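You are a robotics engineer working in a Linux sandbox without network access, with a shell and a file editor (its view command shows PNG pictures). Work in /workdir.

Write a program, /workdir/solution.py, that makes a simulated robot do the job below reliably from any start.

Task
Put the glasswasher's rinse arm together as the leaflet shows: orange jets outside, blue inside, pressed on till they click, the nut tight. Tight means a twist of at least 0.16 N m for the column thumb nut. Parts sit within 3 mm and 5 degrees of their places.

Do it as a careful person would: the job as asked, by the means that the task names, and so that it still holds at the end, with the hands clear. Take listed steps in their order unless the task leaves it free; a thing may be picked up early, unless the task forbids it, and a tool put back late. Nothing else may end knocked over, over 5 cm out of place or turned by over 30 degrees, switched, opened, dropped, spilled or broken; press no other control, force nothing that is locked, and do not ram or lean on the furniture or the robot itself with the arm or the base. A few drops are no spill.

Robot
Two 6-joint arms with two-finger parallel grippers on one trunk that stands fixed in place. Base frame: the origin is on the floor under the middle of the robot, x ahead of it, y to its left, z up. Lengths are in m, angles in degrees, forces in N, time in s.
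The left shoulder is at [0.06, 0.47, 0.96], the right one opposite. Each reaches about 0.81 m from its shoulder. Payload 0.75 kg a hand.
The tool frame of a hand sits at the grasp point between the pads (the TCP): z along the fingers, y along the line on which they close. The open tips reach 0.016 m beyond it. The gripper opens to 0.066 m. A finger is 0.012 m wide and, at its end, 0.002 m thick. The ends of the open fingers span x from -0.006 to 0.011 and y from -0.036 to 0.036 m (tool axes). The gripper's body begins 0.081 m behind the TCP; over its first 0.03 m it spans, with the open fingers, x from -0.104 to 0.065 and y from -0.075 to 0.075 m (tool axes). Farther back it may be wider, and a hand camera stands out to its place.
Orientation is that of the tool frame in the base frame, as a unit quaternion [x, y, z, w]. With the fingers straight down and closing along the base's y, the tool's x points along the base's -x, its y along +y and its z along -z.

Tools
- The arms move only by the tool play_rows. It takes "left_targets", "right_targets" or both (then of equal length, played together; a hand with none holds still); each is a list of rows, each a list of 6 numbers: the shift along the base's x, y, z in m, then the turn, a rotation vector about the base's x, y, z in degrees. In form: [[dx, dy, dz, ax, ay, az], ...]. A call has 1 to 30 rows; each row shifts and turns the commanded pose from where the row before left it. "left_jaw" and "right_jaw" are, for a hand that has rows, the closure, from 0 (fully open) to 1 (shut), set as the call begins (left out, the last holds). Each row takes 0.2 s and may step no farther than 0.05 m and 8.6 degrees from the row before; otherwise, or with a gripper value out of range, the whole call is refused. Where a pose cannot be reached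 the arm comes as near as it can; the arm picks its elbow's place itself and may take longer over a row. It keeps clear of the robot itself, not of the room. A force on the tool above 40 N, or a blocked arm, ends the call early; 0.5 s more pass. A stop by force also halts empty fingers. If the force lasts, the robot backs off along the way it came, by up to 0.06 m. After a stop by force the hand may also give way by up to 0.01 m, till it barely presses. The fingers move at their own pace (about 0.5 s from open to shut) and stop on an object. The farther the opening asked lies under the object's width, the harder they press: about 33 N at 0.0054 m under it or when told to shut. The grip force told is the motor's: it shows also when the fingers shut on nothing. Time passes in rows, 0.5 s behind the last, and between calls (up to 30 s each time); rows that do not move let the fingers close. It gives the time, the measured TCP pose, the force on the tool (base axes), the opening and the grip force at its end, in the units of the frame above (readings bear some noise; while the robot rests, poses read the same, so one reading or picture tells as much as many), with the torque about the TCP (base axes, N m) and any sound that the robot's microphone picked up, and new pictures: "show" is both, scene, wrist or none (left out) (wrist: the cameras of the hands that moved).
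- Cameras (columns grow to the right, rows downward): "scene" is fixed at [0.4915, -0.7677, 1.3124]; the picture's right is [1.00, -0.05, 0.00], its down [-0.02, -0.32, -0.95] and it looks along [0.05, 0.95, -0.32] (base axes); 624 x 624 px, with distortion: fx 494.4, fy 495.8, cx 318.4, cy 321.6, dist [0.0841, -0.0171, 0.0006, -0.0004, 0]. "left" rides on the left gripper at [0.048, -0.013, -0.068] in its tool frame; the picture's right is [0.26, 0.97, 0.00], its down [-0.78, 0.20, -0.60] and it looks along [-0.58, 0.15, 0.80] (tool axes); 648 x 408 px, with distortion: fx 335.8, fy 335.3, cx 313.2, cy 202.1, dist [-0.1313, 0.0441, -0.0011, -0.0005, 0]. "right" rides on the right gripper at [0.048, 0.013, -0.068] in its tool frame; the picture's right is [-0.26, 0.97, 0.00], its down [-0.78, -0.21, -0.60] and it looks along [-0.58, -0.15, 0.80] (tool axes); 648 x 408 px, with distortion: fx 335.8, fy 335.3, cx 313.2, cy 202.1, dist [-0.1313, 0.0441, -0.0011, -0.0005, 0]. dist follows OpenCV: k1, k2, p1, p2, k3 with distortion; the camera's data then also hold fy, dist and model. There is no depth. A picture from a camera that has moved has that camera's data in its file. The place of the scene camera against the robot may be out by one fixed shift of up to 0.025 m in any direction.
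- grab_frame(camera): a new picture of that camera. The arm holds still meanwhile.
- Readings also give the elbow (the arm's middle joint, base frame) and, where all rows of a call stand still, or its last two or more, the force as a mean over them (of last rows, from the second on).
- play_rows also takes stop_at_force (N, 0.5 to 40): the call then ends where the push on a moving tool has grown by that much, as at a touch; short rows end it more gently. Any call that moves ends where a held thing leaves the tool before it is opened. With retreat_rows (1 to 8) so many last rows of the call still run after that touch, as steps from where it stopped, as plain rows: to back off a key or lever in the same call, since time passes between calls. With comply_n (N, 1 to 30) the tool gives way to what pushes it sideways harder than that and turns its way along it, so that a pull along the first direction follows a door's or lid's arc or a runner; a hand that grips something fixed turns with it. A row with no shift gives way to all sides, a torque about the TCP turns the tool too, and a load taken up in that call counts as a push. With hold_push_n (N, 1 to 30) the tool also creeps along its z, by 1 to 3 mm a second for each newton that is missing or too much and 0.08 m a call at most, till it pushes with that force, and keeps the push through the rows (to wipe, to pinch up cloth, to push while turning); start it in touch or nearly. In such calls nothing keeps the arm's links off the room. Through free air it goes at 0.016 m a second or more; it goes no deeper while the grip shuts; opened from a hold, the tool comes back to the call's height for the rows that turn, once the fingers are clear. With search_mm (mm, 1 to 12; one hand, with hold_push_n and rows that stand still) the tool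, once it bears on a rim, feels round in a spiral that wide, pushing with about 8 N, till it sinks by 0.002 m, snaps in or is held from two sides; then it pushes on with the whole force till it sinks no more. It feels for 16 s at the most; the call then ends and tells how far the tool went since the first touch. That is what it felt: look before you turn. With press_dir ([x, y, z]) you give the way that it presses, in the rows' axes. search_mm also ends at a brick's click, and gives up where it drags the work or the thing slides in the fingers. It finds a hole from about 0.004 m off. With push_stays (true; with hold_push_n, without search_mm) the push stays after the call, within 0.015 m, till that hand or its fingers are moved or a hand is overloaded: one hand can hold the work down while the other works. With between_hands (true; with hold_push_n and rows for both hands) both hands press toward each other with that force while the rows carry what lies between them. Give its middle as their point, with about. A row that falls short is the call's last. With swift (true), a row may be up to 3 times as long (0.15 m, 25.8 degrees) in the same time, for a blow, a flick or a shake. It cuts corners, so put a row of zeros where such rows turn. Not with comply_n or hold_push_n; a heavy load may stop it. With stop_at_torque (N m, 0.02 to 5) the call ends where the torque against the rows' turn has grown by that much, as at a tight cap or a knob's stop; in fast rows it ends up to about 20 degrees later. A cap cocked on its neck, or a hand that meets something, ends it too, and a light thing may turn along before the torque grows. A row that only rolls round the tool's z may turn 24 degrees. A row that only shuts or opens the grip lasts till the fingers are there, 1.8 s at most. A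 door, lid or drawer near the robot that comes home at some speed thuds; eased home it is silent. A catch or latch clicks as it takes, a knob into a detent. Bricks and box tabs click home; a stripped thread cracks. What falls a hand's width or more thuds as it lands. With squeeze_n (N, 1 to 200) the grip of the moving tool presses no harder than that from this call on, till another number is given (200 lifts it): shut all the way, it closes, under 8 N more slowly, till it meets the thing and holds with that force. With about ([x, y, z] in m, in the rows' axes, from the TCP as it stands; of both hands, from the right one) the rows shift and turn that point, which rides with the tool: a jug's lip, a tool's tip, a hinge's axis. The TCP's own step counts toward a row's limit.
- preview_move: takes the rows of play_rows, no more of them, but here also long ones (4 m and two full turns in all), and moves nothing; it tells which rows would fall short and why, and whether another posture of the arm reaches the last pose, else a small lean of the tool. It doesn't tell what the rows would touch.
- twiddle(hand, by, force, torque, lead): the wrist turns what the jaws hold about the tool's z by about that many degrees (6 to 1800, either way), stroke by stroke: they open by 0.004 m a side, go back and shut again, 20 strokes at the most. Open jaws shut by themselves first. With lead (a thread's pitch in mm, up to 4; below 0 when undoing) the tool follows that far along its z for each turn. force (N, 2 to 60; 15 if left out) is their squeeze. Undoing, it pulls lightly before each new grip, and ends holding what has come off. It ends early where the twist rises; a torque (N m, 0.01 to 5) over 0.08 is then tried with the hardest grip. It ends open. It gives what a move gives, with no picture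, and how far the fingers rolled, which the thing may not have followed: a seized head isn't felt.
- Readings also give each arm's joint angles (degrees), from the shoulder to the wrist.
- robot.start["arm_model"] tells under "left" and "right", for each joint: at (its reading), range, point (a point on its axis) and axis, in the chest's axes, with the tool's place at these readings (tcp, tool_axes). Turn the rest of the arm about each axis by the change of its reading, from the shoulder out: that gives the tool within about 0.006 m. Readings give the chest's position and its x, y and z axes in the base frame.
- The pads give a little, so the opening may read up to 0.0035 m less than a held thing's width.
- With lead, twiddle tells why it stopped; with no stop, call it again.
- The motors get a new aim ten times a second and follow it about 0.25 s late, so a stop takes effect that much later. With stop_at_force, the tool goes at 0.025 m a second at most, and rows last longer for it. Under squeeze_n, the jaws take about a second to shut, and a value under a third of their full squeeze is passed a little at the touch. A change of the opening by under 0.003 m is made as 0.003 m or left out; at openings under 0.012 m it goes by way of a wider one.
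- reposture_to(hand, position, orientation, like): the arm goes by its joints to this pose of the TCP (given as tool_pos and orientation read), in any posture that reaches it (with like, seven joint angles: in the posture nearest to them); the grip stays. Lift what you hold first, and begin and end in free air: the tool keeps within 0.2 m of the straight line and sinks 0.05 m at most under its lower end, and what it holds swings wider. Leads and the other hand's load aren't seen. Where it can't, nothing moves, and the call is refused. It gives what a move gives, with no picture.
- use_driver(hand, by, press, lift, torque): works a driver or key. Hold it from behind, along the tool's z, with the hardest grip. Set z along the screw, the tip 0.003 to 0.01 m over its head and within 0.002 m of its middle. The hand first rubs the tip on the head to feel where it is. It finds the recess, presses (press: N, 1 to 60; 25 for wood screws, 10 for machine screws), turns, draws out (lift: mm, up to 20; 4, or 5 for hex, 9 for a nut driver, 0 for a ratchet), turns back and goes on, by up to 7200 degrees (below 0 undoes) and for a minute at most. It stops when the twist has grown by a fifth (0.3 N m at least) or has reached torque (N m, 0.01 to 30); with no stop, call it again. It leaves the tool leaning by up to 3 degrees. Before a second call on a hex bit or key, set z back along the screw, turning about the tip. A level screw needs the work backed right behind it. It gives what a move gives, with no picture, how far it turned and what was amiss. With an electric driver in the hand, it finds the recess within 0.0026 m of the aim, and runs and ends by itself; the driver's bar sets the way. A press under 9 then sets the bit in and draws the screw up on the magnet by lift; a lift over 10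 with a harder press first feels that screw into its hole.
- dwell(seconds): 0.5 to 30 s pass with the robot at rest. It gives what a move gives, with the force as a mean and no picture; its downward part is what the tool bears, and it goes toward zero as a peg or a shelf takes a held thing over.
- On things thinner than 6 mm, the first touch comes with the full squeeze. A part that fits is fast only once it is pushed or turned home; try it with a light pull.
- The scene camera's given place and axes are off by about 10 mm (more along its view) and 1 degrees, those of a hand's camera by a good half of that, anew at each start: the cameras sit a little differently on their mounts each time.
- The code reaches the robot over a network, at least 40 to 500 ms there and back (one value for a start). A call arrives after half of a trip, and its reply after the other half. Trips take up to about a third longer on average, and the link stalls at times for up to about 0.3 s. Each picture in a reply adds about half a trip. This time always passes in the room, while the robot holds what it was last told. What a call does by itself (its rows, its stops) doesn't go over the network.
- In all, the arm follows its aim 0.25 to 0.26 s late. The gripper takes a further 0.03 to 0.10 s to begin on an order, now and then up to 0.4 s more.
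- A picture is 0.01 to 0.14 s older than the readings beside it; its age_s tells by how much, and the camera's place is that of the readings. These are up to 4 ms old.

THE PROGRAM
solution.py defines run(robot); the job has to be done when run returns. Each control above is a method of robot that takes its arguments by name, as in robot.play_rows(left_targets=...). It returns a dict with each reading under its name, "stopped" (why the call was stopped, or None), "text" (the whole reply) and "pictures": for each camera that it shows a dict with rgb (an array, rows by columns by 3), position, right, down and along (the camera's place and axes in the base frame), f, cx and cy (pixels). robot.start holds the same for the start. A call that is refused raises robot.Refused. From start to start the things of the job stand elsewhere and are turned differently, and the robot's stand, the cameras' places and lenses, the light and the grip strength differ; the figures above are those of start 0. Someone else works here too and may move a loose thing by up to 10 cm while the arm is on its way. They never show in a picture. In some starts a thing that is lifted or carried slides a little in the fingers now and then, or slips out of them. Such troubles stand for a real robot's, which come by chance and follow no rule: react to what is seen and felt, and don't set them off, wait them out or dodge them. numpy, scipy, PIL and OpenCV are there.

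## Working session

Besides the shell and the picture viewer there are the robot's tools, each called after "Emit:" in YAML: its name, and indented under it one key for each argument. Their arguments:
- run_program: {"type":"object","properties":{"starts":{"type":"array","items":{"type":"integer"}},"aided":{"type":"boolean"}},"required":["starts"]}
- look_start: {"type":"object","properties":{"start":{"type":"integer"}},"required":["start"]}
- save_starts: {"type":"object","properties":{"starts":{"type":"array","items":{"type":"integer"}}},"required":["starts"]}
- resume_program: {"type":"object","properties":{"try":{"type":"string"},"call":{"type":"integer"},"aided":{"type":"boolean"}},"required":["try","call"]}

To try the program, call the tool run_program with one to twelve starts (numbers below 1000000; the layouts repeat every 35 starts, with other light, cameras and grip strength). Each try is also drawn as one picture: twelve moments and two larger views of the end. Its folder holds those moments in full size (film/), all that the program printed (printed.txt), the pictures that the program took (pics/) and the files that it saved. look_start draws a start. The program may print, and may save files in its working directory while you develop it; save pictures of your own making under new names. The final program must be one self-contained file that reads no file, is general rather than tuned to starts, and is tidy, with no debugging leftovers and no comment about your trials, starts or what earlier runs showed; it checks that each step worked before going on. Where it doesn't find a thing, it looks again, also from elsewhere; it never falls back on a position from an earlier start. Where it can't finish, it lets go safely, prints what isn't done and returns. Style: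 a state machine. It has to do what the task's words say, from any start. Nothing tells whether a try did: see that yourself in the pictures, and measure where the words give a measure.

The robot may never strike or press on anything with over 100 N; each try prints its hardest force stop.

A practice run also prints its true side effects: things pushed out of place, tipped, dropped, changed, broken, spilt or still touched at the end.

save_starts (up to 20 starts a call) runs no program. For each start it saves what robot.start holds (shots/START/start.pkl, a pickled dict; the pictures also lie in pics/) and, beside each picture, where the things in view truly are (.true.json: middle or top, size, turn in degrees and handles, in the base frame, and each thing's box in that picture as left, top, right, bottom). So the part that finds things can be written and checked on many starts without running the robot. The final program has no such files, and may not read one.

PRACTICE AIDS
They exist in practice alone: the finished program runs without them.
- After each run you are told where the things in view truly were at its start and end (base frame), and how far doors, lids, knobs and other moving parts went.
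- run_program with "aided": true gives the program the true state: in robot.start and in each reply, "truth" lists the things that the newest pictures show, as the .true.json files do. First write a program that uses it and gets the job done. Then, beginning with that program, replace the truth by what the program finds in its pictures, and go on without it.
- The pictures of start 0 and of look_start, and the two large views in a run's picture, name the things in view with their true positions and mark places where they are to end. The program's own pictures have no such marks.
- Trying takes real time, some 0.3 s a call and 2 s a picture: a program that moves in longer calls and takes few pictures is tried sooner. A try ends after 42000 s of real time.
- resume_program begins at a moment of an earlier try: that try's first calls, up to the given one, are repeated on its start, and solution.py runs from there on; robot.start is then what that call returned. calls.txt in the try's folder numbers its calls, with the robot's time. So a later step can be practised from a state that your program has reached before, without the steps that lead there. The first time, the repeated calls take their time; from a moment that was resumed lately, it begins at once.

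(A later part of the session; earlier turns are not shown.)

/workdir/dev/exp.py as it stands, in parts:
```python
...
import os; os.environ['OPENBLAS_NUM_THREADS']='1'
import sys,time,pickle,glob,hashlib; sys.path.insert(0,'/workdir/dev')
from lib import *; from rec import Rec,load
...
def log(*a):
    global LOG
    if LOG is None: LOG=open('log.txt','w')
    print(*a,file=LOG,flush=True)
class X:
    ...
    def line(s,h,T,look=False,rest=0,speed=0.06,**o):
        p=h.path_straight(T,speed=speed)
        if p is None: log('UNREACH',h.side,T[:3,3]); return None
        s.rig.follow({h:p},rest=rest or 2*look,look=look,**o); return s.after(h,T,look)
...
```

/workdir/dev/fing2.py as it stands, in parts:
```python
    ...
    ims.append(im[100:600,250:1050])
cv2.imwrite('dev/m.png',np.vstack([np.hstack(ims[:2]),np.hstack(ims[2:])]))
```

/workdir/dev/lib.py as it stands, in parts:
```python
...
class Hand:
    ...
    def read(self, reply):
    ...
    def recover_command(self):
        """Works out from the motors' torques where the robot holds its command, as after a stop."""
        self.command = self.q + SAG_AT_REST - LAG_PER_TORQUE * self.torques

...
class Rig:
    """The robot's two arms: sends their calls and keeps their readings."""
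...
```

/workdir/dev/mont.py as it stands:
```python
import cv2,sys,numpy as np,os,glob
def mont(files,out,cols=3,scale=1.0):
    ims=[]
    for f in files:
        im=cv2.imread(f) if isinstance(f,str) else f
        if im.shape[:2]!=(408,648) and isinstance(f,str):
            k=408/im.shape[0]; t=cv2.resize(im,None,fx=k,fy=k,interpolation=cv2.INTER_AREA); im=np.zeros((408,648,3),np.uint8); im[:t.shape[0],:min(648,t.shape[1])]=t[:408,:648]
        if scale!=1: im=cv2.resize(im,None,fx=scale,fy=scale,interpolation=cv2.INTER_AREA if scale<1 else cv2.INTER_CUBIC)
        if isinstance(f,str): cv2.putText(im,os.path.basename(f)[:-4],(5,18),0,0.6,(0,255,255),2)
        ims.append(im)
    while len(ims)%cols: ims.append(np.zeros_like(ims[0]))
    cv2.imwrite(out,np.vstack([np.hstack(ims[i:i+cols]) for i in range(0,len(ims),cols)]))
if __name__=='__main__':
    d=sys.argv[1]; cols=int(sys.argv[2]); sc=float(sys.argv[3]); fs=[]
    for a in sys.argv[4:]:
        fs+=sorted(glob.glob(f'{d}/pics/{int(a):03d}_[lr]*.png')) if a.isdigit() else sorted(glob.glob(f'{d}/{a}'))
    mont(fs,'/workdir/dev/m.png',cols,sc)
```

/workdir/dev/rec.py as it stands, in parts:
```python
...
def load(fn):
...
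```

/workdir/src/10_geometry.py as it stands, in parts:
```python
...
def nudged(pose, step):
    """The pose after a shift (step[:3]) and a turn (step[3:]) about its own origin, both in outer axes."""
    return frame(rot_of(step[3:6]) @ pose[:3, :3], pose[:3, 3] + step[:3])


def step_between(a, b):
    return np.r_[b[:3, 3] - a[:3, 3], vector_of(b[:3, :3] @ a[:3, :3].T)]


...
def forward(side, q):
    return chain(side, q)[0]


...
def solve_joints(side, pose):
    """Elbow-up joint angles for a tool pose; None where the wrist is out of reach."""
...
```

```bash
cd /workdir; cat runs/006_start5/log.txt | cut -c1-260; head -5 runs/006_start3/log.txt
```

```text
calib (1.184306556073102, 989) 12.737810611724854 26.2
    [ 0.68 -0.71  0.7  -1.49  1.4   0.46  0.03 -0.46 -2.82  5.    3.48  8.06 -0.04  0.1  -0.38]
    [-0.23 -0.08  0.12  1.15  1.18  1.93 -0.03  0.46 -0.1  -1.32 -2.21  2.59  0.39  0.15 -0.4 ]
CK survey call 8 clock 26.2
{'rinse column': {'name': 'rinse column', 'centre': [0.43, 0.09, 0.96], 'size': [0.128, 0.128, 0.097], 'yaw': -90.0, 'tilt': 0, 'foot_top_z': [0.912, 1.009]}, 'bearing ring': {'name': 'bearing ring', 'centre': [0.485, 0.313, 0.918], 'size': [0.034, 0.034, 0.01
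9 40.5 right at [ 359.07 -248.07 1070.26] err [-0.93  1.93  0.26  0.21  0.17  0.15] F [ 0.9  1.1 -4.7] w 65.9 0.1  {"right joints allow a turn about the tool's z of": [160.0, -190.0]}
10 42.5 left at [ 428.8    90.3  1038.16] err [-1.2   0.3  -0.84 -0.15  0.08  0.05] F [-16.3  17.3  -9.7] w 65.9 0.0  {"left joints allow a turn about the tool's z of": [190.0, -150.0]}
11 45.5 left at [ 429.77   90.11 1034.44] err [-0.23  0.11 -4.56  0.74  0.31  0.1 ] F [-11.4  13.5  -8.9] w 65.9 0.0  {"left joints allow a turn about the tool's z of": [250.0, -90.0]}
12 50.0 left at [ 429.21   89.43 1046.17] err [-0.79 -0.57  7.17 -0.79 -0.24 -0.12] F [-10.   10.3  -7.5] w 65.9 0.0  {"left joints allow a turn about the tool's z of": [130.0, -220.0]}
13 53.0 left at [ 428.42   92.01 1024.16] err [-1.58  2.01 -4.84  0.89  0.62 -0.36] F [ 13.  -12.7   3.8] w 65.9 0.1  {"left joints allow a turn about the tool's z of": [180.0, -160.0]}
14 55.0 left at [ 411.6   106.24 1028.49] err [-0.79  1.47  0.21  0.05  0.07 -0.11] F [  8.8 -10.6   2.3] w 65.9 0.1  {"left joints allow a turn about the tool's z of": [200.0, -150.0]}
15 56.6 left at [ 406.5   111.01 1007.  ] err [-0.03  1.32  2.29 -0.05 -0.15 -0.13] F [ 0.9 -1.9  5.5] w 65.9 0.1  {"left joints allow a turn about the tool's z of": [200.0, -150.0]}
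16 58.9 left at [ 414.71   91.9  1011.24] err [-0.2  -0.76 -0.61 -0.14 -0.35  0.08] F [-4.9 10.9 -2. ] w 65.9 0.1  {"left joints allow a turn about the tool's z of": [250.0, -90.0]}
17 62.7 left at [ 425.63  105.79 1010.43] err [ 0.87  1.4  -1.43  0.35  0.52  0.09] F [ 9.7 -6.1 -0.5] w 65.9 0.0  {"left joints allow a turn about the tool's z of": [110.0, -240.0]}
18 66.4 left at [ 400.86  300.3  1071.36] err [ 0.86  0.3   1.36 -0.18 -0.16  0.19] F [ 2.1 -2.5 -5. ] w 65.9 0.1  {"left joints allow a turn about the tool's z of": [180.0, -160.0]}
19 68.4 left at [485.07 313.24 947.49] err [ 0.07  0.24 -0.51  0.08 -0.09  0.08] F [-0.4  0.6  3.2] w 65.9 0.1  {"left joints allow a turn about the tool's z of": [170.0, -170.0]}
20 72.0 left at [485.55 313.1  947.19] err [ 0.55  0.1  -0.81  0.14  0.02 -0.05] F [-1.9  0.6 -0.3] w 65.9 0.2  {"left joints allow a turn about the tool's z of": [250.0, -90.0]}
21 77.0 left at [482.97 313.26 947.23] err [-2.03  0.26 -0.77  0.14  0.68 -0.27] F [ 7.2 -4.1 -1. ] w 65.9 0.1  {"left joints allow a turn about the tool's z of": [110.0, -230.0]}
22 80.3 left at [480.53 314.01 947.84] err [ 0.92 -0.95  1.65  0.03 -0.12 -0.57] F [12.1 -5.  -1. ] w 65.9 0.0  {"left joints allow a turn about the tool's z of": [170.0, -170.0]}
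23 83.0 left at [442.95 248.18 960.45] err [-0.05  1.18  0.45 -0.06 -0.48  0.51] F [-12.3   6.5  -3.7] w 65.9 0.0  {"left joints allow a turn about the tool's z of": [200.0, -140.0]}
24 86.8 left at [442.64 245.37 947.51] err [-0.36 -1.63 -2.49 -0.09  0.24  0.35] F [ 1.7 -1.8  4.1] w 65.9 0.1  {"left joints allow a turn about the tool's z of": [110.0, -230.0]}
25 92.9 left at [442.03 248.09 947.61] err [-0.97  1.09 -2.39  0.66  0.18  0.04] F [10.  -6.4 -0.5] w 65.9 0.1  {"left joints allow a turn about the tool's z of": [290.0, -50.0]}
26 97.1 left at [442.16 244.67 941.16] err [-0.84 -2.33  1.16 -0.02 -0.19 -0.44] F [ 9.8 -8.5 -1.9] w 65.9 0.1  {"left joints allow a turn about the tool's z of": [250.0, -100.0]}
27 99.9 left at [378.16 295.42 960.88] err [ 0.16 -0.58  0.88 -0.17 -0.32  0.24] F [-0.6  0.2 -7. ] w 65.9 0.0  {"left joints allow a turn about the tool's z of": [200.0, -140.0]}
28 103.6 left at [378.47 295.76 949.84] err [ 0.47 -0.24 -0.16 -0.37  0.11  0.01] F [ 4.5 -2.5  3.6] w 65.9 0.0  {"left joints allow a turn about the tool's z of": [110.0, -230.0]}
29 109.8 left at [376.17 296.51 948.87] err [-1.83  0.51 -1.13  0.6   0.47 -0.23] F [ 6.  -2.8 -3.5] w 65.9 0.0  {"left joints allow a turn about the tool's z of": [290.0, -50.0]}
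30 114.0 left at [378.12 293.12 943.61] err [ 0.12 -2.88  3.61 -0.66 -0.16 -0.41] F [ 7.6 -7.6 -0.2] w 65.9 0.1  {"left joints allow a turn about the tool's z of": [250.0, -90.0]}
31 116.7 left at [377.98 297.34 959.32] err [-0.02  1.34 -0.68  0.35 -0.03  0.5 ] F [-8.6  5.4 -2.8] w 65.9 0.1  {"left joints allow a turn about the tool's z of": [200.0, -140.0]}
32 120.5 left at [379.31 296.11 948.94] err [ 1.31  0.11 -1.06 -0.07  0.24  0.59] F [0.9 0.4 3. ] w 65.9 0.1  {"left joints allow a turn about the tool's z of": [110.0, -230.0]}
33 126.7 left at [379.06 296.32 949.27] err [ 1.06  0.32 -0.73  0.25 -0.28 -0.27] F [ 7.4 -4.2 -2.7] w 65.9 0.1  {"left joints allow a turn about the tool's z of": [290.0, -50.0]}
34 130.8 left at [378.11 294.58 942.76] err [ 0.11 -1.42  2.76 -0.3   0.08 -0.04] F [ 8.4 -8.2 -0.2] w 65.9 0.0  {"left joints allow a turn about the tool's z of": [250.0, -90.0]}
35 133.8 left at [ 451.1   302.41 1065.87] err [ 1.1   2.41 -4.13  0.8   0.14  0.47] F [-13.1   5.8  -7.7] w 65.9 0.0  {"left joints allow a turn about the tool's z of": [180.0, -170.0]}
36 136.0 left at [549.07 217.23 963.82] err [ 1.07 -0.77 -1.18  0.1  -0.13  0.06] F [-5.4  3.6  2.1] w 65.9 0.1  {"left joints allow a turn about the tool's z of": [210.0, -140.0]}
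37 138.6 left at [546.7  219.05 957.62] err [-1.3   1.05 -7.38  0.3   0.55  0.16] F [16.9 -8.1 -0.2] w 65.9 0.0  {"left joints allow a turn about the tool's z of": [150.0, -190.0]}
38 141.6 left at [548.41 215.14 952.9 ] err [ 0.41 -2.86 -2.1  -0.33  0.3   0.1 ] F [ 13.5 -10.1  -1.5] w 65.9 0.1  {"left joints allow a turn about the tool's z of": [240.0, -100.0]}
39 143.9 left at [546.45 154.65 963.2 ] err [-1.55 -0.35 -1.8   0.24  0.43  0.05] F [-9.9  7.  -1.4] w 65.9 0.2  {"left joints allow a turn about the tool's z of": [210.0, -130.0]}
40 146.5 left at [549.14 157.16 960.23] err [ 1.14  2.16 -4.77  0.4   0.44  0.31] F [ 19.4 -12.3   1.7] w 65.9 0.1  {"left joints allow a turn about the tool's z of": [160.0, -180.0]}
41 149.5 left at [546.81 152.88 954.15] err [-1.19 -2.12 -0.85  0.04  0.19 -0.28] F [ 11.4 -11.4  -2.6] w 65.9 0.0  {"left joints allow a turn about the tool's z of": [240.0, -100.0]}
42 151.8 left at [548.18  90.64 966.02] err [ 0.18  0.64  1.02 -0.   -0.13  0.17] F [-19.2  18.2  -6.6] w 65.9 0.0  {"left joints allow a turn about the tool's z of": [210.0, -130.0]}
43 154.4 left at [549.52  92.28 961.16] err [ 1.52  2.28 -3.84  0.16  0.34  0.59] F [ 21.4 -17.5   3.4] w 65.9 0.1  {"left joints allow a turn about the tool's z of": [170.0, -170.0]}
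44 157.2 left at [546.32  87.36 953.21] err [-1.68 -2.64 -1.79  0.25 -0.12 -0.41] F [ 15.1 -16.6  -1. ] w 65.9 0.1  {"left joints allow a turn about the tool's z of": [240.0, -100.0]}
UNREACH left [0.55 0.09 1.04]
45 160.2 left at [ 399.53  351.95 1076.25] err [-0.47  1.95  6.25 -0.11 -0.92 -0.15] F [11.6 -4.4  4. ] w 65.9 0.0  {"left joints allow a turn about the tool's z of": [170.0, -170.0]}
46 162.6 right at [ 499.59 -127.04  976.51] err [-0.41  0.96 -2.49 -0.3   0.05  0.27] F [-13.9 -11.3  -3.8] w 65.9 0.0  {"right joints allow a turn about the tool's z of": [160.0, -180.0]}
47 164.2 right at [ 500.51 -128.17  946.95] err [ 0.51 -0.17 -2.05 -0.08  0.03 -0.17] F [4.7 3.9 4.4] w 65.9 0.0  {"right joints allow a turn about the tool's z of": [160.0, -180.0]}
48 167.2 right at [ 500.53 -128.86  948.27] err [ 0.53 -0.86 -0.73  0.22  0.1   0.11] F [-14.3  -9.5  -2.5] w 65.9 0.1  {"right joints allow a turn about the tool's z of": [230.0, -120.0]}
49 171.6 right at [ 501.61 -128.14  949.39] err [ 1.61 -0.14  0.39 -0.1  -0.1  -0.03] F [4.9 3.5 3.4] w 65.9 0.1  {"right joints allow a turn about the tool's z of": [110.0, -230.0]}
50 174.9 right at [ 493.55 -133.34  943.7 ] err [-1.53 -1.21 -2.96 -0.4   0.27 -0.11] F [10.4  8.7 -2.1] w 65.9 0.1  {"right joints allow a turn about the tool's z of": [180.0, -160.0]}
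UNREACH right [ 0.56 -0.13  0.98]
51 177.3 right at [ 556.39 -126.28  948.28] err [-0.61  1.72  1.28  0.19  0.04  0.47] F [-17.8 -13.6  -4.3] w 65.9 0.0  {"right joints allow a turn about the tool's z of": [170.0, -170.0]}
UNREACH right [ 0.56 -0.13  0.95]
UNREACH right [ 0.56 -0.13  0.95]
52 179.7 right at [ 550.55 -133.67  939.91] err [-1.52 -1.54 -4.75 -0.38  0.49 -0.23] F [14.5 10.1 -1.6] w 65.9 0.0  {"right joints allow a turn about the tool's z of": [190.0, -160.0]}
calib (0.9299452498133176, 2464) 11.839906454086304 23.1
    [-0.33  0.14 -0.18  0.51 -0.46 -0.04 -0.04  0.04 -0.63  2.32  2.29 -8.09 -0.    0.42  0.64]
    [-0.31 -0.19  0.43  0.78 -0.39 -3.11  0.04 -0.04  0.07 -3.36  1.83 -3.6  -0.35 -0.3  -0.5 ]
CK survey call 8 clock 23.1
4 [90.621, -32.16, 13.589, 76.346, -0.325, 90.875, -2.435] [35.274, 50.46, 16.764, 87.915, -0.61, 35.991, 2.293]
```

```bash
cd /workdir && python - <<'E'
import ast,re,numpy as np
np.set_printoptions(precision=2,suppress=True,linewidth=200)
D={}
for l in open('runs/006_start3/log.txt'):
    m=re.match(r'(\d) (\[.*?\]) (\[.*?\])',l)
    if m: D.setdefault(int(m[1]),[]).append([ast.literal_eval(m[2]),ast.literal_eval(m[3])])
for j,v in D.items():
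    v=np.array(v)
    for h in (0,1):
        print('joint',j,'hand',h,'lag0',round(v[0,h,0]-v[0,h,1+j],2),' '.join(f'{x:.0f}' for x in 100*(v[:,h,1+j]-v[0,h,1+j])),'| others',np.ptp(v[:,h,1:],axis=0))
E
```

```text
joint 4 hand 0 lag0 -0.25 0 1 -1 22 29 29 30 26 26 28 29 30 28 28 29 29 32 14 14 12 8 8 8 -18 -18 -19 -20 -20 -20 -20 -20 -21 -20 -24 -27 28 31 32 | others [0.14 0.61 0.44 0.16 0.59 0.11]
joint 4 hand 1 lag0 -0.72 0 -19 -23 -21 -41 -41 -39 1 2 2 2 1 1 2 -1 -31 -32 -29 -35 -34 -35 -35 -50 -67 -68 -68 -68 -68 -68 -68 -80 -80 -79 -68 -68 -68 -71 -71 | others [0.18 0.26 0.59 0.71 0.82 0.71]
joint 3 hand 0 lag0 0.2 0 7 5 8 9 8 8 9 9 8 8 8 7 7 13 13 13 13 14 5 5 5 5 4 4 -2 -2 -2 -2 -2 -2 -1 -1 -1 -4 -4 16 16 | others [0.08 0.2  0.12 0.2  0.23 0.03]
joint 3 hand 1 lag0 0.3 0 18 49 49 49 50 50 50 50 99 99 99 99 99 99 38 39 39 39 39 39 39 39 -31 -32 -32 -32 -32 -39 -39 8 8 9 9 9 9 9 9 | others [0.14 0.15 0.22 1.38 0.73 0.69]
joint 0 hand 0 lag0 -0.14 0 -0 0 1 15 15 16 17 16 20 25 29 29 30 31 30 27 20 19 18 17 7 7 -13 -19 -33 -33 -34 -34 -34 -32 -5 -2 -2 2 6 14 22 | others [0.65 0.12 0.24 0.22 0.46 0.46]
joint 0 hand 1 lag0 -0.11 0 2 3 16 17 17 17 23 23 28 33 33 33 23 22 17 2 -0 -4 -7 -10 -18 -30 -30 -42 -43 -43 -43 -43 -34 -7 -7 -9 -8 1 8 12 11 | others [0.77 0.06 0.12 1.17 0.44 1.54]
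joint 1 hand 0 lag0 -0.5 0 -1 -2 -3 3 5 14 49 52 60 60 60 60 58 62 62 61 59 59 58 58 55 32 31 28 27 24 23 22 21 18 17 14 15 13 13 14 46 | others [0.13 0.65 0.26 0.16 0.57 0.11]
joint 1 hand 1 lag0 -0.36 0 1 1 7 20 29 34 66 68 84 85 85 86 85 86 84 83 83 83 82 80 75 75 75 53 42 40 38 36 33 32 32 31 32 32 32 32 33 | others [0.15 0.86 0.2  0.41 0.73 0.91]
joint 2 hand 0 lag0 -0.22 0 -2 26 33 39 45 46 101 117 116 117 111 110 110 101 96 91 66 37 38 36 8 -25 -29 -29 -40 -44 -45 -45 -44 -20 -14 -12 -9 -9 38 40 43 | others [0.1  0.11 1.62 0.22 0.56 0.14]
joint 2 hand 1 lag0 -0.45 0 2 3 7 27 30 56 59 81 89 93 95 94 94 90 84 76 77 46 45 15 -16 -25 -30 -31 -32 -33 -34 -32 -33 -32 -30 -30 -28 5 6 17 39 | others [0.04 0.3  1.29 0.89 0.71 1.1 ]
```

```bash
cd /workdir && cat > dev/an7.py <<'E'
import sys; sys.path.insert(0,'/workdir/dev')
from exp import *
import ast,re
import matplotlib; matplotlib.use('Agg'); import matplotlib.pyplot as plt
v=[]
for l in open('runs/006_start3/log.txt'):
    m=re.match(r'(\d) (\[.*?\]) (\[.*?\])',l)
    if m: v.append([int(m[1])]+ast.literal_eval(m[2])+ast.literal_eval(m[3]))
v=np.array(v); f,ax=plt.subplots(6,2,figsize=(18,12))
for h in (0,1):
    for j in range(6):
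        q=v[:,2+7*h+j]; ax[j,h].plot(q-q[0],'.-'); c=np.where(v[:,0]==j,v[:,1+7*h]-q[0],np.nan); ax[j,h].plot(c,'r'); ax[j,h].grid(); ax[j,h].set_ylabel(f'j{j}')
plt.tight_layout(); plt.savefig('dev/m.png',dpi=80)
E
python dev/an7.py 2>&1 | tail -3
```

```text
    import matplotlib; matplotlib.use('Agg'); import matplotlib.pyplot as plt
    ^^^^^^^^^^^^^^^^^
ModuleNotFoundError: No module named 'matplotlib'
```

```bash
cd /workdir && cat > dev/plot.py <<'E'
import cv2,numpy as np
COL=[(200,0,0),(0,0,220),(0,150,0),(0,140,220),(160,0,160),(0,0,0)]
def panel(series,w=800,h=160,title='',xs=None):
    im=np.full((h,w,3),255,np.uint8); a=np.concatenate([np.asarray(s,float) for s in series]); lo,hi=np.nanmin(a),np.nanmax(a); hi+=1e-9
    for k,s in enumerate(series):
        x=np.arange(len(s)) if xs is None else np.asarray(xs,float); x=(x-x.min())/(np.ptp(x)+1e-9)*(w-60)+50
        y=h-8-(np.asarray(s,float)-lo)/(hi-lo)*(h-16)
        for i in range(len(s)):
            if np.isfinite(y[i]):
                cv2.circle(im,(int(x[i]),int(y[i])),2,COL[k],-1)
                if i and np.isfinite(y[i-1]): cv2.line(im,(int(x[i-1]),int(y[i-1])),(int(x[i]),int(y[i])),COL[k],1,16)
    cv2.putText(im,f'{hi:.2f}',(0,14),0,0.45,(0,0,0)); cv2.putText(im,f'{lo:.2f}',(0,h-4),0,0.45,(0,0,0)); cv2.putText(im,title,(0,h//2),0,0.5,(0,0,0)); cv2.rectangle(im,(0,0),(w-1,h-1),(150,150,150))
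    return im
def save(rows,fn='/workdir/dev/m.png'): cv2.imwrite(fn,np.vstack([np.hstack(r) for r in rows]))
E
cat > dev/an7.py <<'E'
import sys; sys.path.insert(0,'/workdir/dev')
from exp import *
import ast,re,plot
v=[]
for l in open('runs/006_start3/log.txt'):
    m=re.match(r'(\d) (\[.*?\]) (\[.*?\])',l)
    if m: v.append([int(m[1])]+ast.literal_eval(m[2])+ast.literal_eval(m[3]))
v=np.array(v)
plot.save([[plot.panel([v[:,2+7*h+j]-v[0,2+7*h+j],np.where(v[:,0]==j,v[:,1+7*h]-v[0,2+7*h+j],np.nan)],title=f'j{j}') for h in (0,1)] for j in range(6)])
E
python dev/an7.py
```

```text
(no output)
```

View /workdir/dev/m.png

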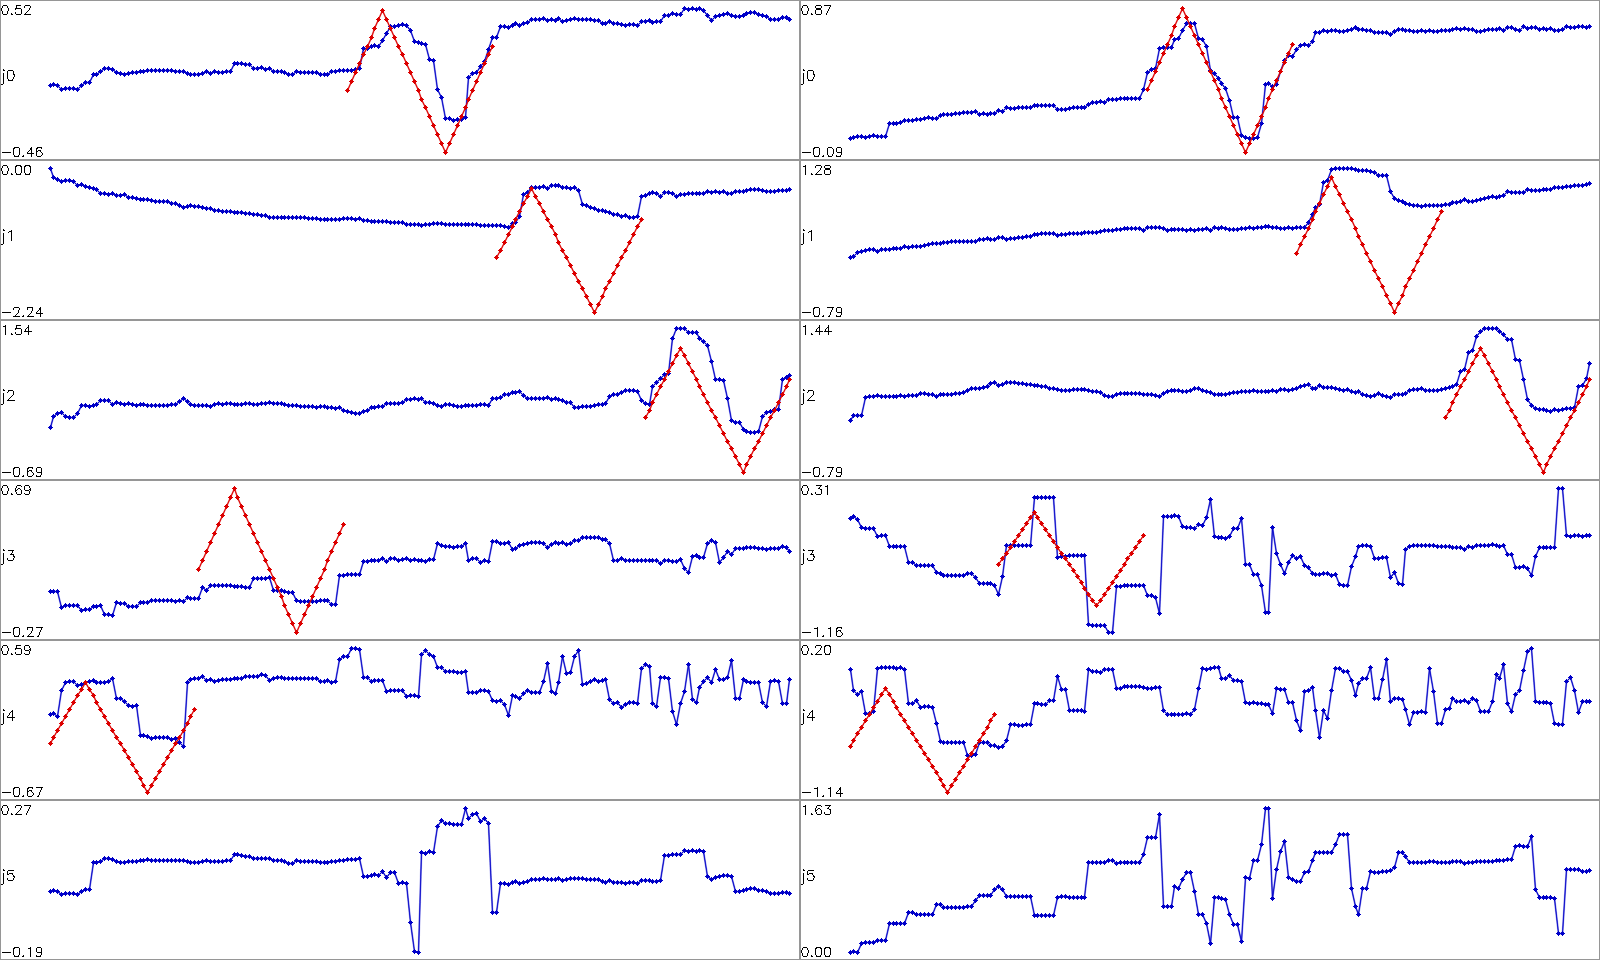

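```bash
cd /workdir && cat > dev/an8.py <<'E'
import sys; sys.path.insert(0,'/workdir/dev')
from exp import *
import plot
L=load('runs/006_start3/log.pkl')
class R: pass
r=R(); r.start=L[0][2]; rig=Rig(r); H=list(rig.hands.values())
cmd={h:forward(h.side,h.command) for h in H}; out={h:[] for h in H}
for name,kw,rep,dt in L[1:]:
    for h in H:
        for row in kw.get(h.side+'_targets',[]): cmd[h]=nudged(cmd[h],np.r_[row[:3],np.radians(row[3:])])
        h.read(rep); h.recover_command(); c=solve_joints(h.side,cmd[h])
        out[h].append(np.r_[np.degrees(h.command-c),np.degrees(h.q-c),step_between(cmd[h],forward(h.side,h.command))*np.r_[[1000]*3,[57.3]*3]])
O=[np.array(out[h])[9:] for h in H]
plot.save([[plot.panel([o[:,j],o[:,6+j]],title=f'j{j}',w=500) for o in O]+[plot.panel([o[:,12+j] for o in O],title=f'c{j}',w=600)] for j in range(6)])
print(L[50][2]['text'])
E
python dev/an8.py
```

```text
clock: 70.1
left_tool_pos: [0.4174, 0.2448, 1.0411]
left_orientation: [0.256, 0.967, -0.001, -0.007]
left_force: [0.6, -0.6, -0.6]
left_moment: [-0.09, 0.1, -0.02]
left_gripper_width: 0.066
left_gripper_force: 0.0
left_joint angles: [32.1, 13.0, 0.0, 76.7, 0.3, 91.2, 2.3]
left_elbow: [0.1659, 0.403, 1.239]
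right_tool_pos: [0.4163, -0.0381, 0.9941]
right_orientation: [-0.385, 0.86, 0.145, 0.301]
right_force: [1.0, 0.6, 1.1]
right_moment: [0.08, -0.15, -0.01]
right_gripper_width: 0.066
right_gripper_force: 0.0
right_joint angles: [50.7, 17.0, 0.0, 88.5, -0.9, 35.3, 2.9]
right_elbow: [0.152, -0.358, 1.2291]
left joints allow a turn about the tool's z of: [170.0, -170.0]
right joints allow a turn about the tool's z of: [170.0, -170.0]
chest position: [0.0001, 0.0001, 0.96]
chest axes: [[1.0, 0.0, 0.0], [0.0, 1.0, 0.0], [0.0, 0.0, 1.0]]
```

View /workdir/dev/m.png

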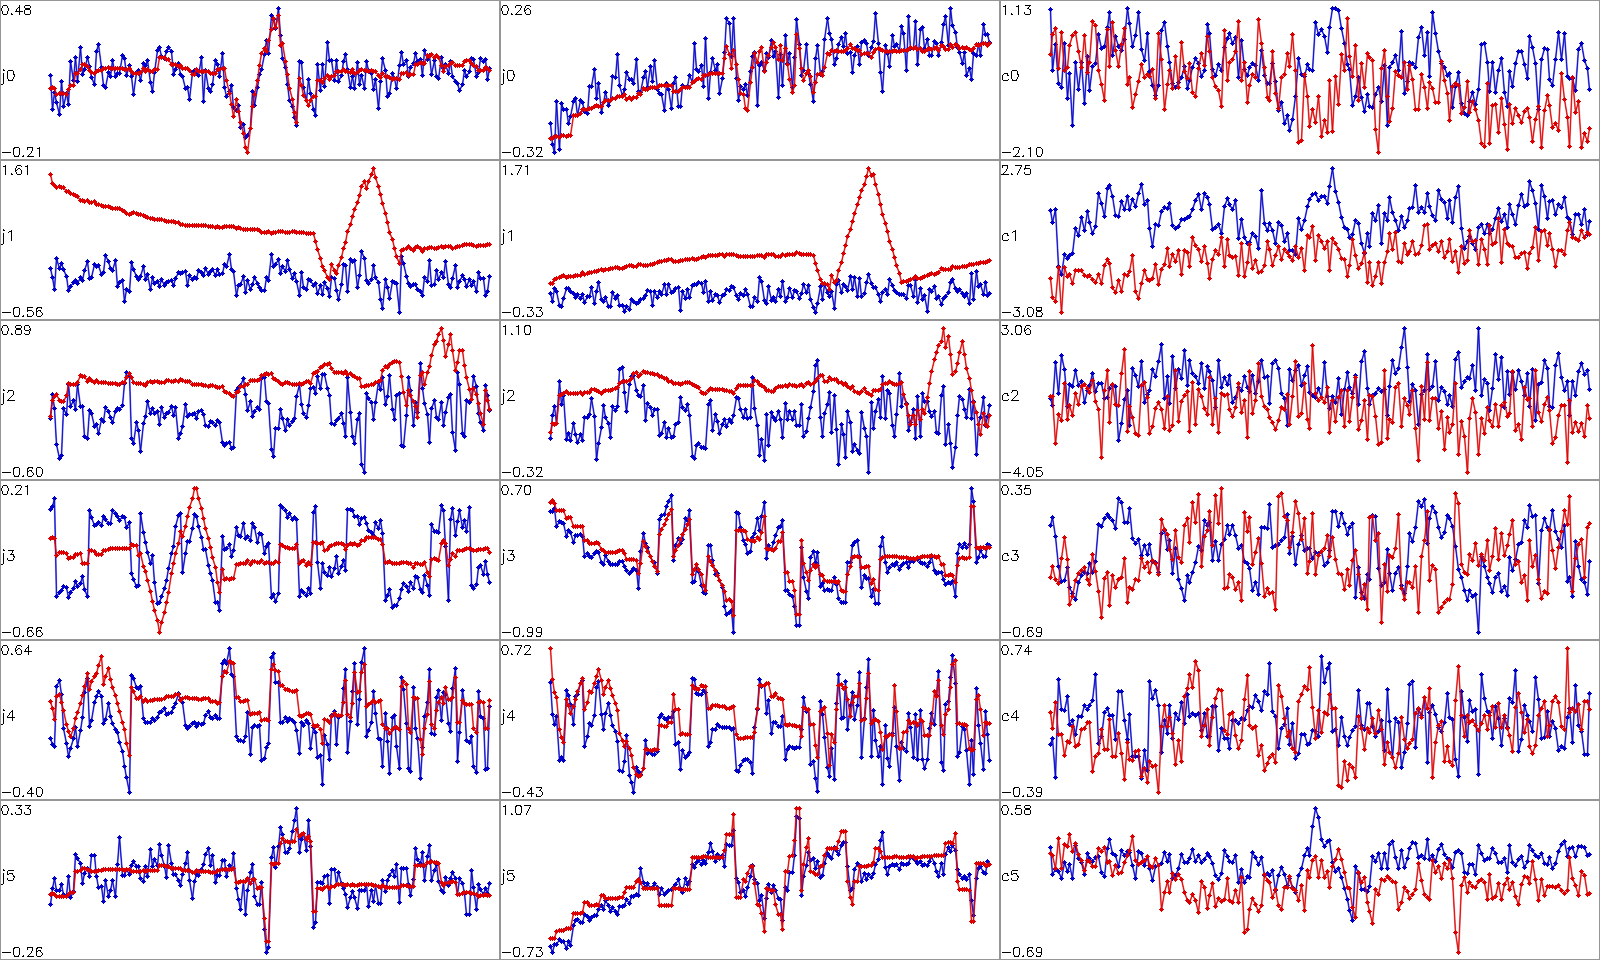

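```bash
cd /workdir && ls runs/006_start5/pics | tr '\n' ' ' | cut -c1-1500; python dev/mont.py runs/006_start5 4 0.75 10 11 12 13 14 15 16 17 19 20 21 22 23 24 25 26 27 28 29 30
```

```text
000_left.json 000_left.png 000_right.json 000_right.png 000_scene.json 000_scene.png 001_left.json 001_left.png 001_right.json 001_right.png 002_left.json 002_left.png 002_right.json 002_right.png 004_left.json 004_left.png 004_right.json 004_right.png 005_left.json 005_left.png 005_right.json 005_right.png 007_left.json 007_left.png 007_right.json 007_right.png 008_left.json 008_left.png 008_right.json 008_right.png 010_left.json 010_left.png 010_right.json 010_right.png 011_left.json 011_left.png 011_right.json 011_right.png 015_left.json 015_left.png 016_left.json 016_left.png 017_left.json 017_left.png 019_left.json 019_left.png 020_left.json 020_left.png 021_left.json 021_left.png 023_left.json 023_left.png 024_left.json 024_left.png 027_left.json 027_left.png 029_left.json 029_left.png 030_left.json 030_left.png 032_left.json 032_left.png 033_left.json 033_left.png 035_left.json 035_left.png 036_left.json 036_left.png 038_left.json 038_left.png 039_left.json 039_left.png 041_left.json 041_left.png 042_left.json 042_left.png 044_left.json 044_left.png 045_left.json 045_left.png 047_left.json 047_left.png 048_left.json 048_left.png 050_left.json 050_left.png 053_left.json 053_left.png 054_left.json 054_left.png 055_left.json 055_left.png 057_left.json 057_left.png 058_left.json 058_left.png 059_left.json 059_left.png 061_left.json 061_left.png 062_left.json 062_left.png 063_left.json 063_left.png 066_right.json 066_right.png 067_right.json 067_right.png 068_right.json 068
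```

View /workdir/dev/m.png

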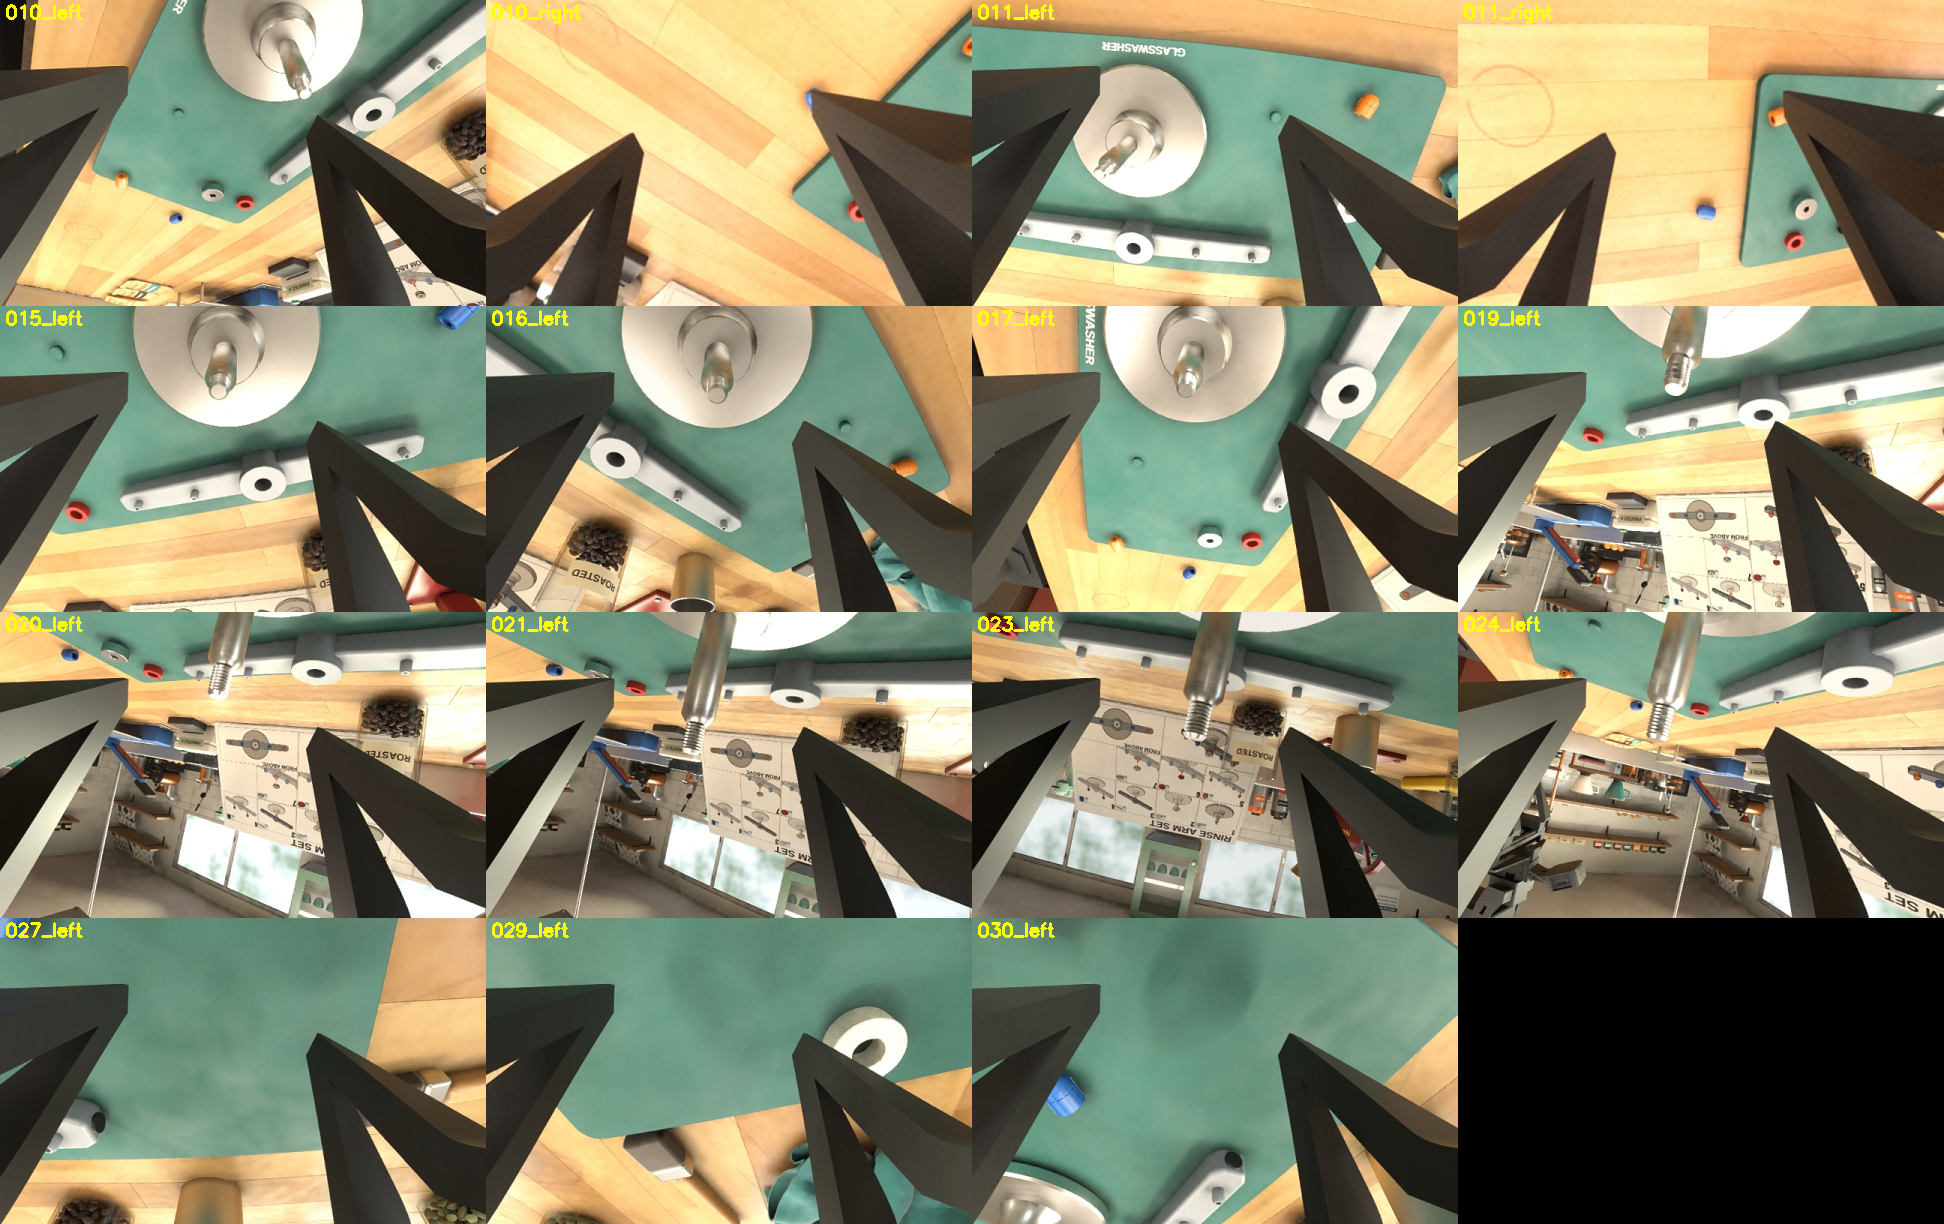

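```bash
cd /workdir && cat > dev/crop.py <<'E'
import cv2,sys,numpy as np
# crop.py cols size  file:x:y:half ...
cols=int(sys.argv[1]); S=int(sys.argv[2]); ims=[]
for a in sys.argv[3:]:
    f,x,y,h=a.split(':'); im=cv2.imread(f); x,y,h=int(x),int(y),int(h); k=S/(2*h)
    ims.append(cv2.warpAffine(im,np.array([[k,0,-(x-h)*k],[0,k,-(y-h)*k]]),(S,S),flags=cv2.INTER_CUBIC))
while len(ims)%cols: ims.append(ims[0]*0)
cv2.imwrite('/workdir/dev/m.png',np.vstack([np.hstack(ims[i:i+cols]) for i in range(0,len(ims),cols)]))
E
python dev/mont.py runs/006_start5 4 0.75 33 35 36 38 39 41 53 54 55 58 59 61 62 63 67 68 69 70 71 72 73
```

```text
(no output)
```

View /workdir/dev/m.png

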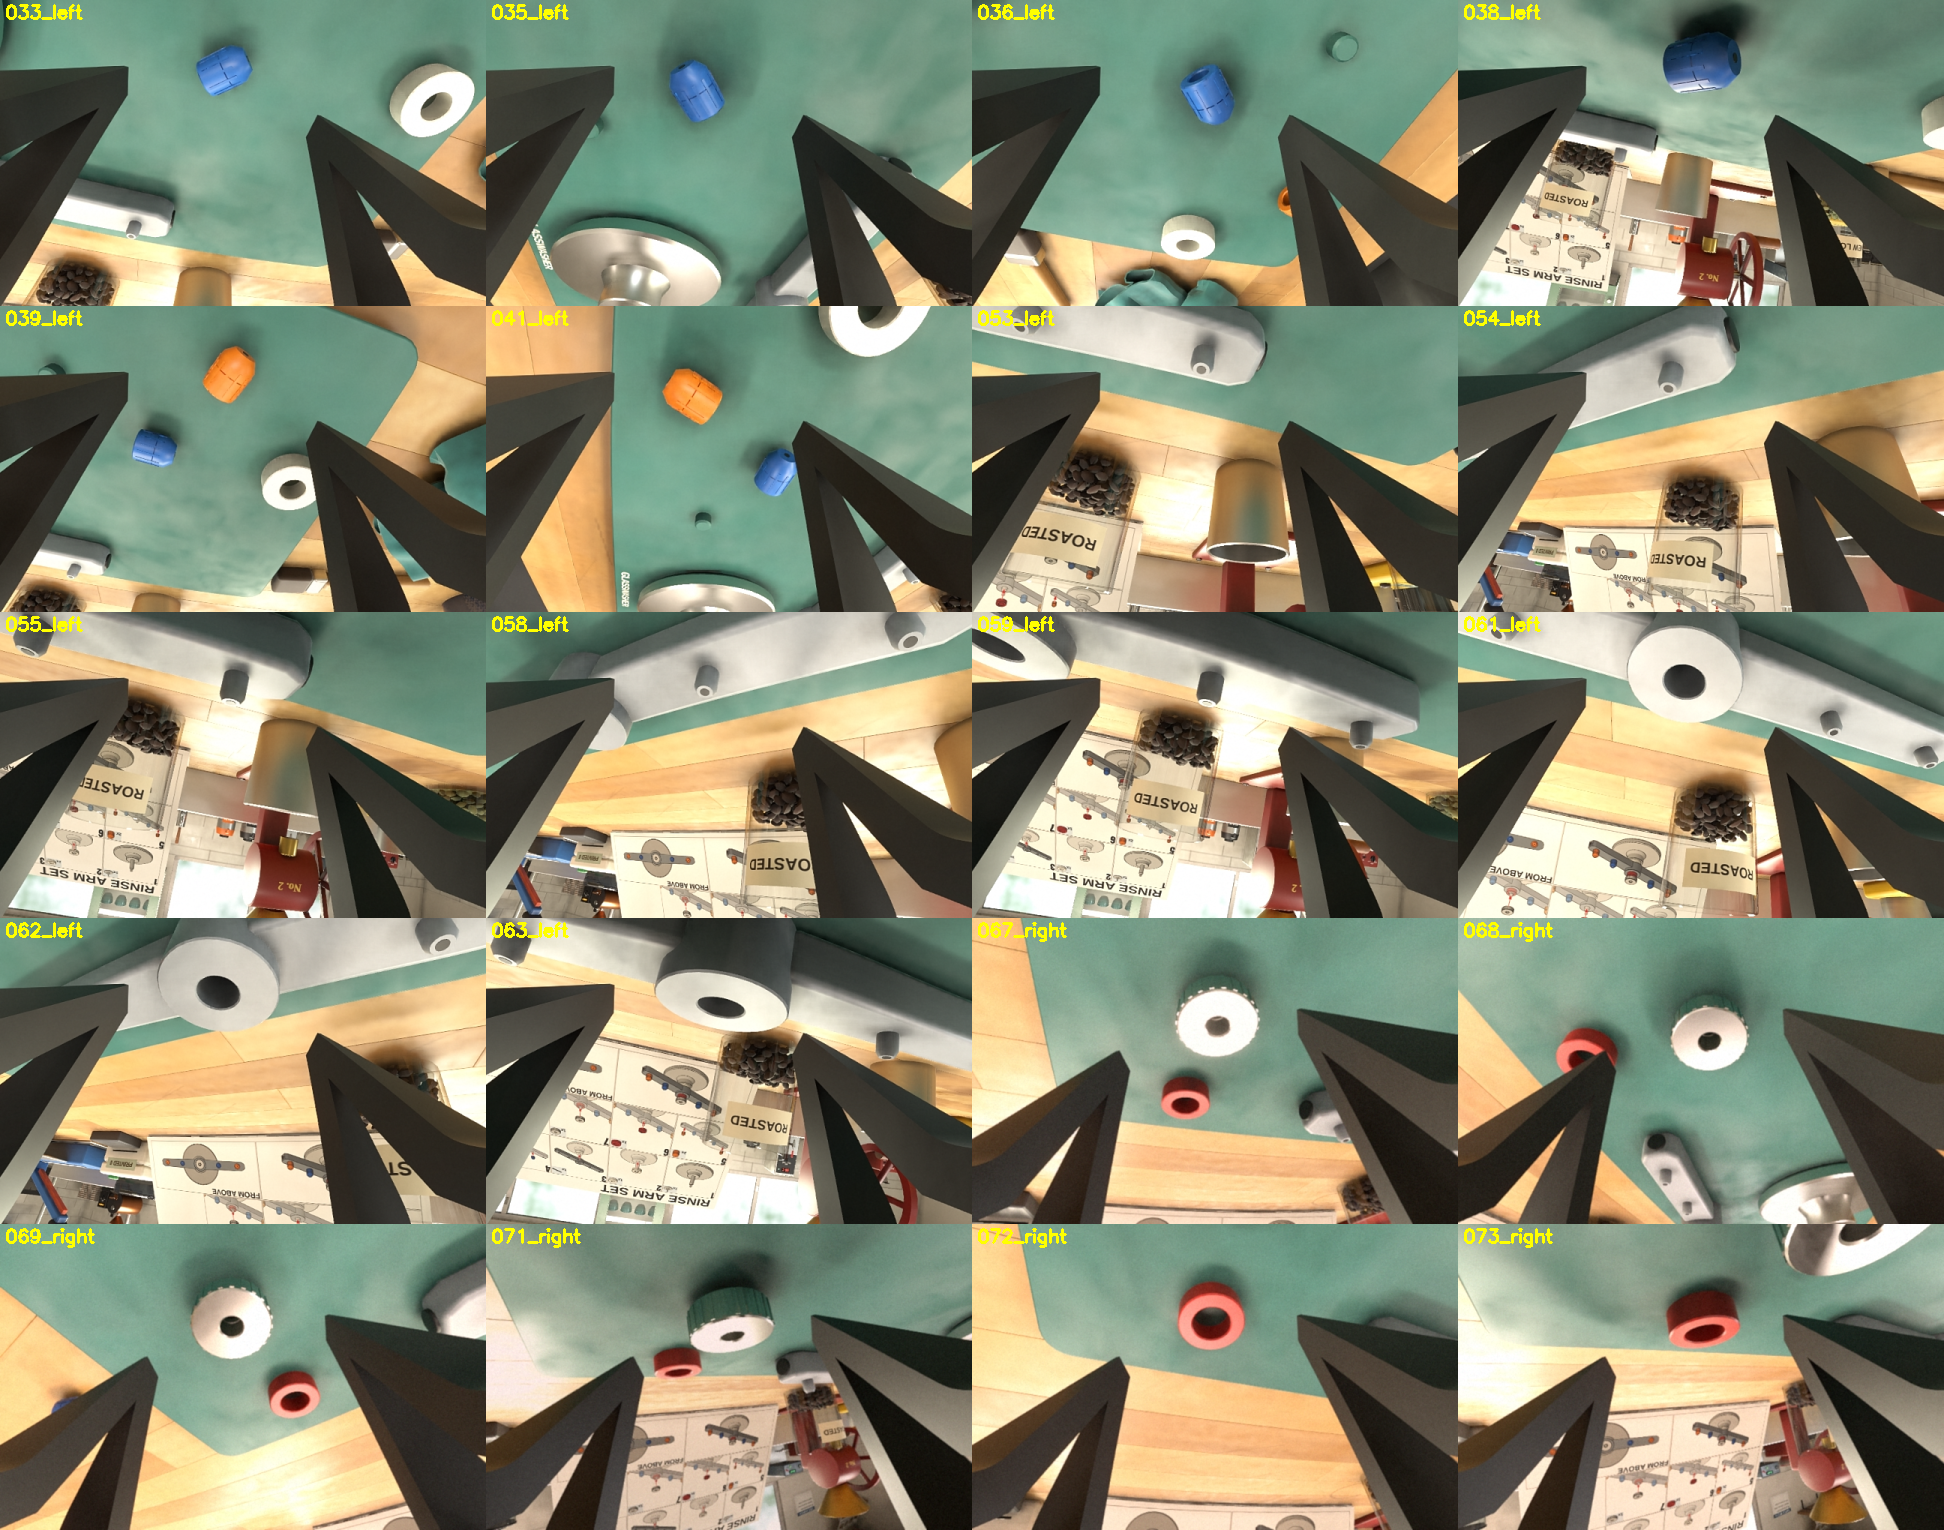

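```bash
cd /workdir && python dev/crop.py 4 480 runs/006_start5/pics/023_left.png:305:110:80 runs/006_start5/pics/024_left.png:275:110:80 runs/004_start0/pics/006_left.png:300:140:130 runs/006_start5/pics/038_left.png:325:85:65 runs/006_start5/pics/036_left.png:315:125:55 runs/006_start5/pics/059_left.png:318:100:40 runs/006_start5/pics/053_left.png:330:50:80 runs/006_start5/pics/069_right.png:305:130:65 runs/006_start5/pics/071_right.png:328:128:70 runs/006_start5/pics/073_right.png:328:128:65 runs/006_start5/pics/041_left.png:275:120:50 runs/006_start5/pics/063_left.png:318:80:110
```

```text
(no output)
```

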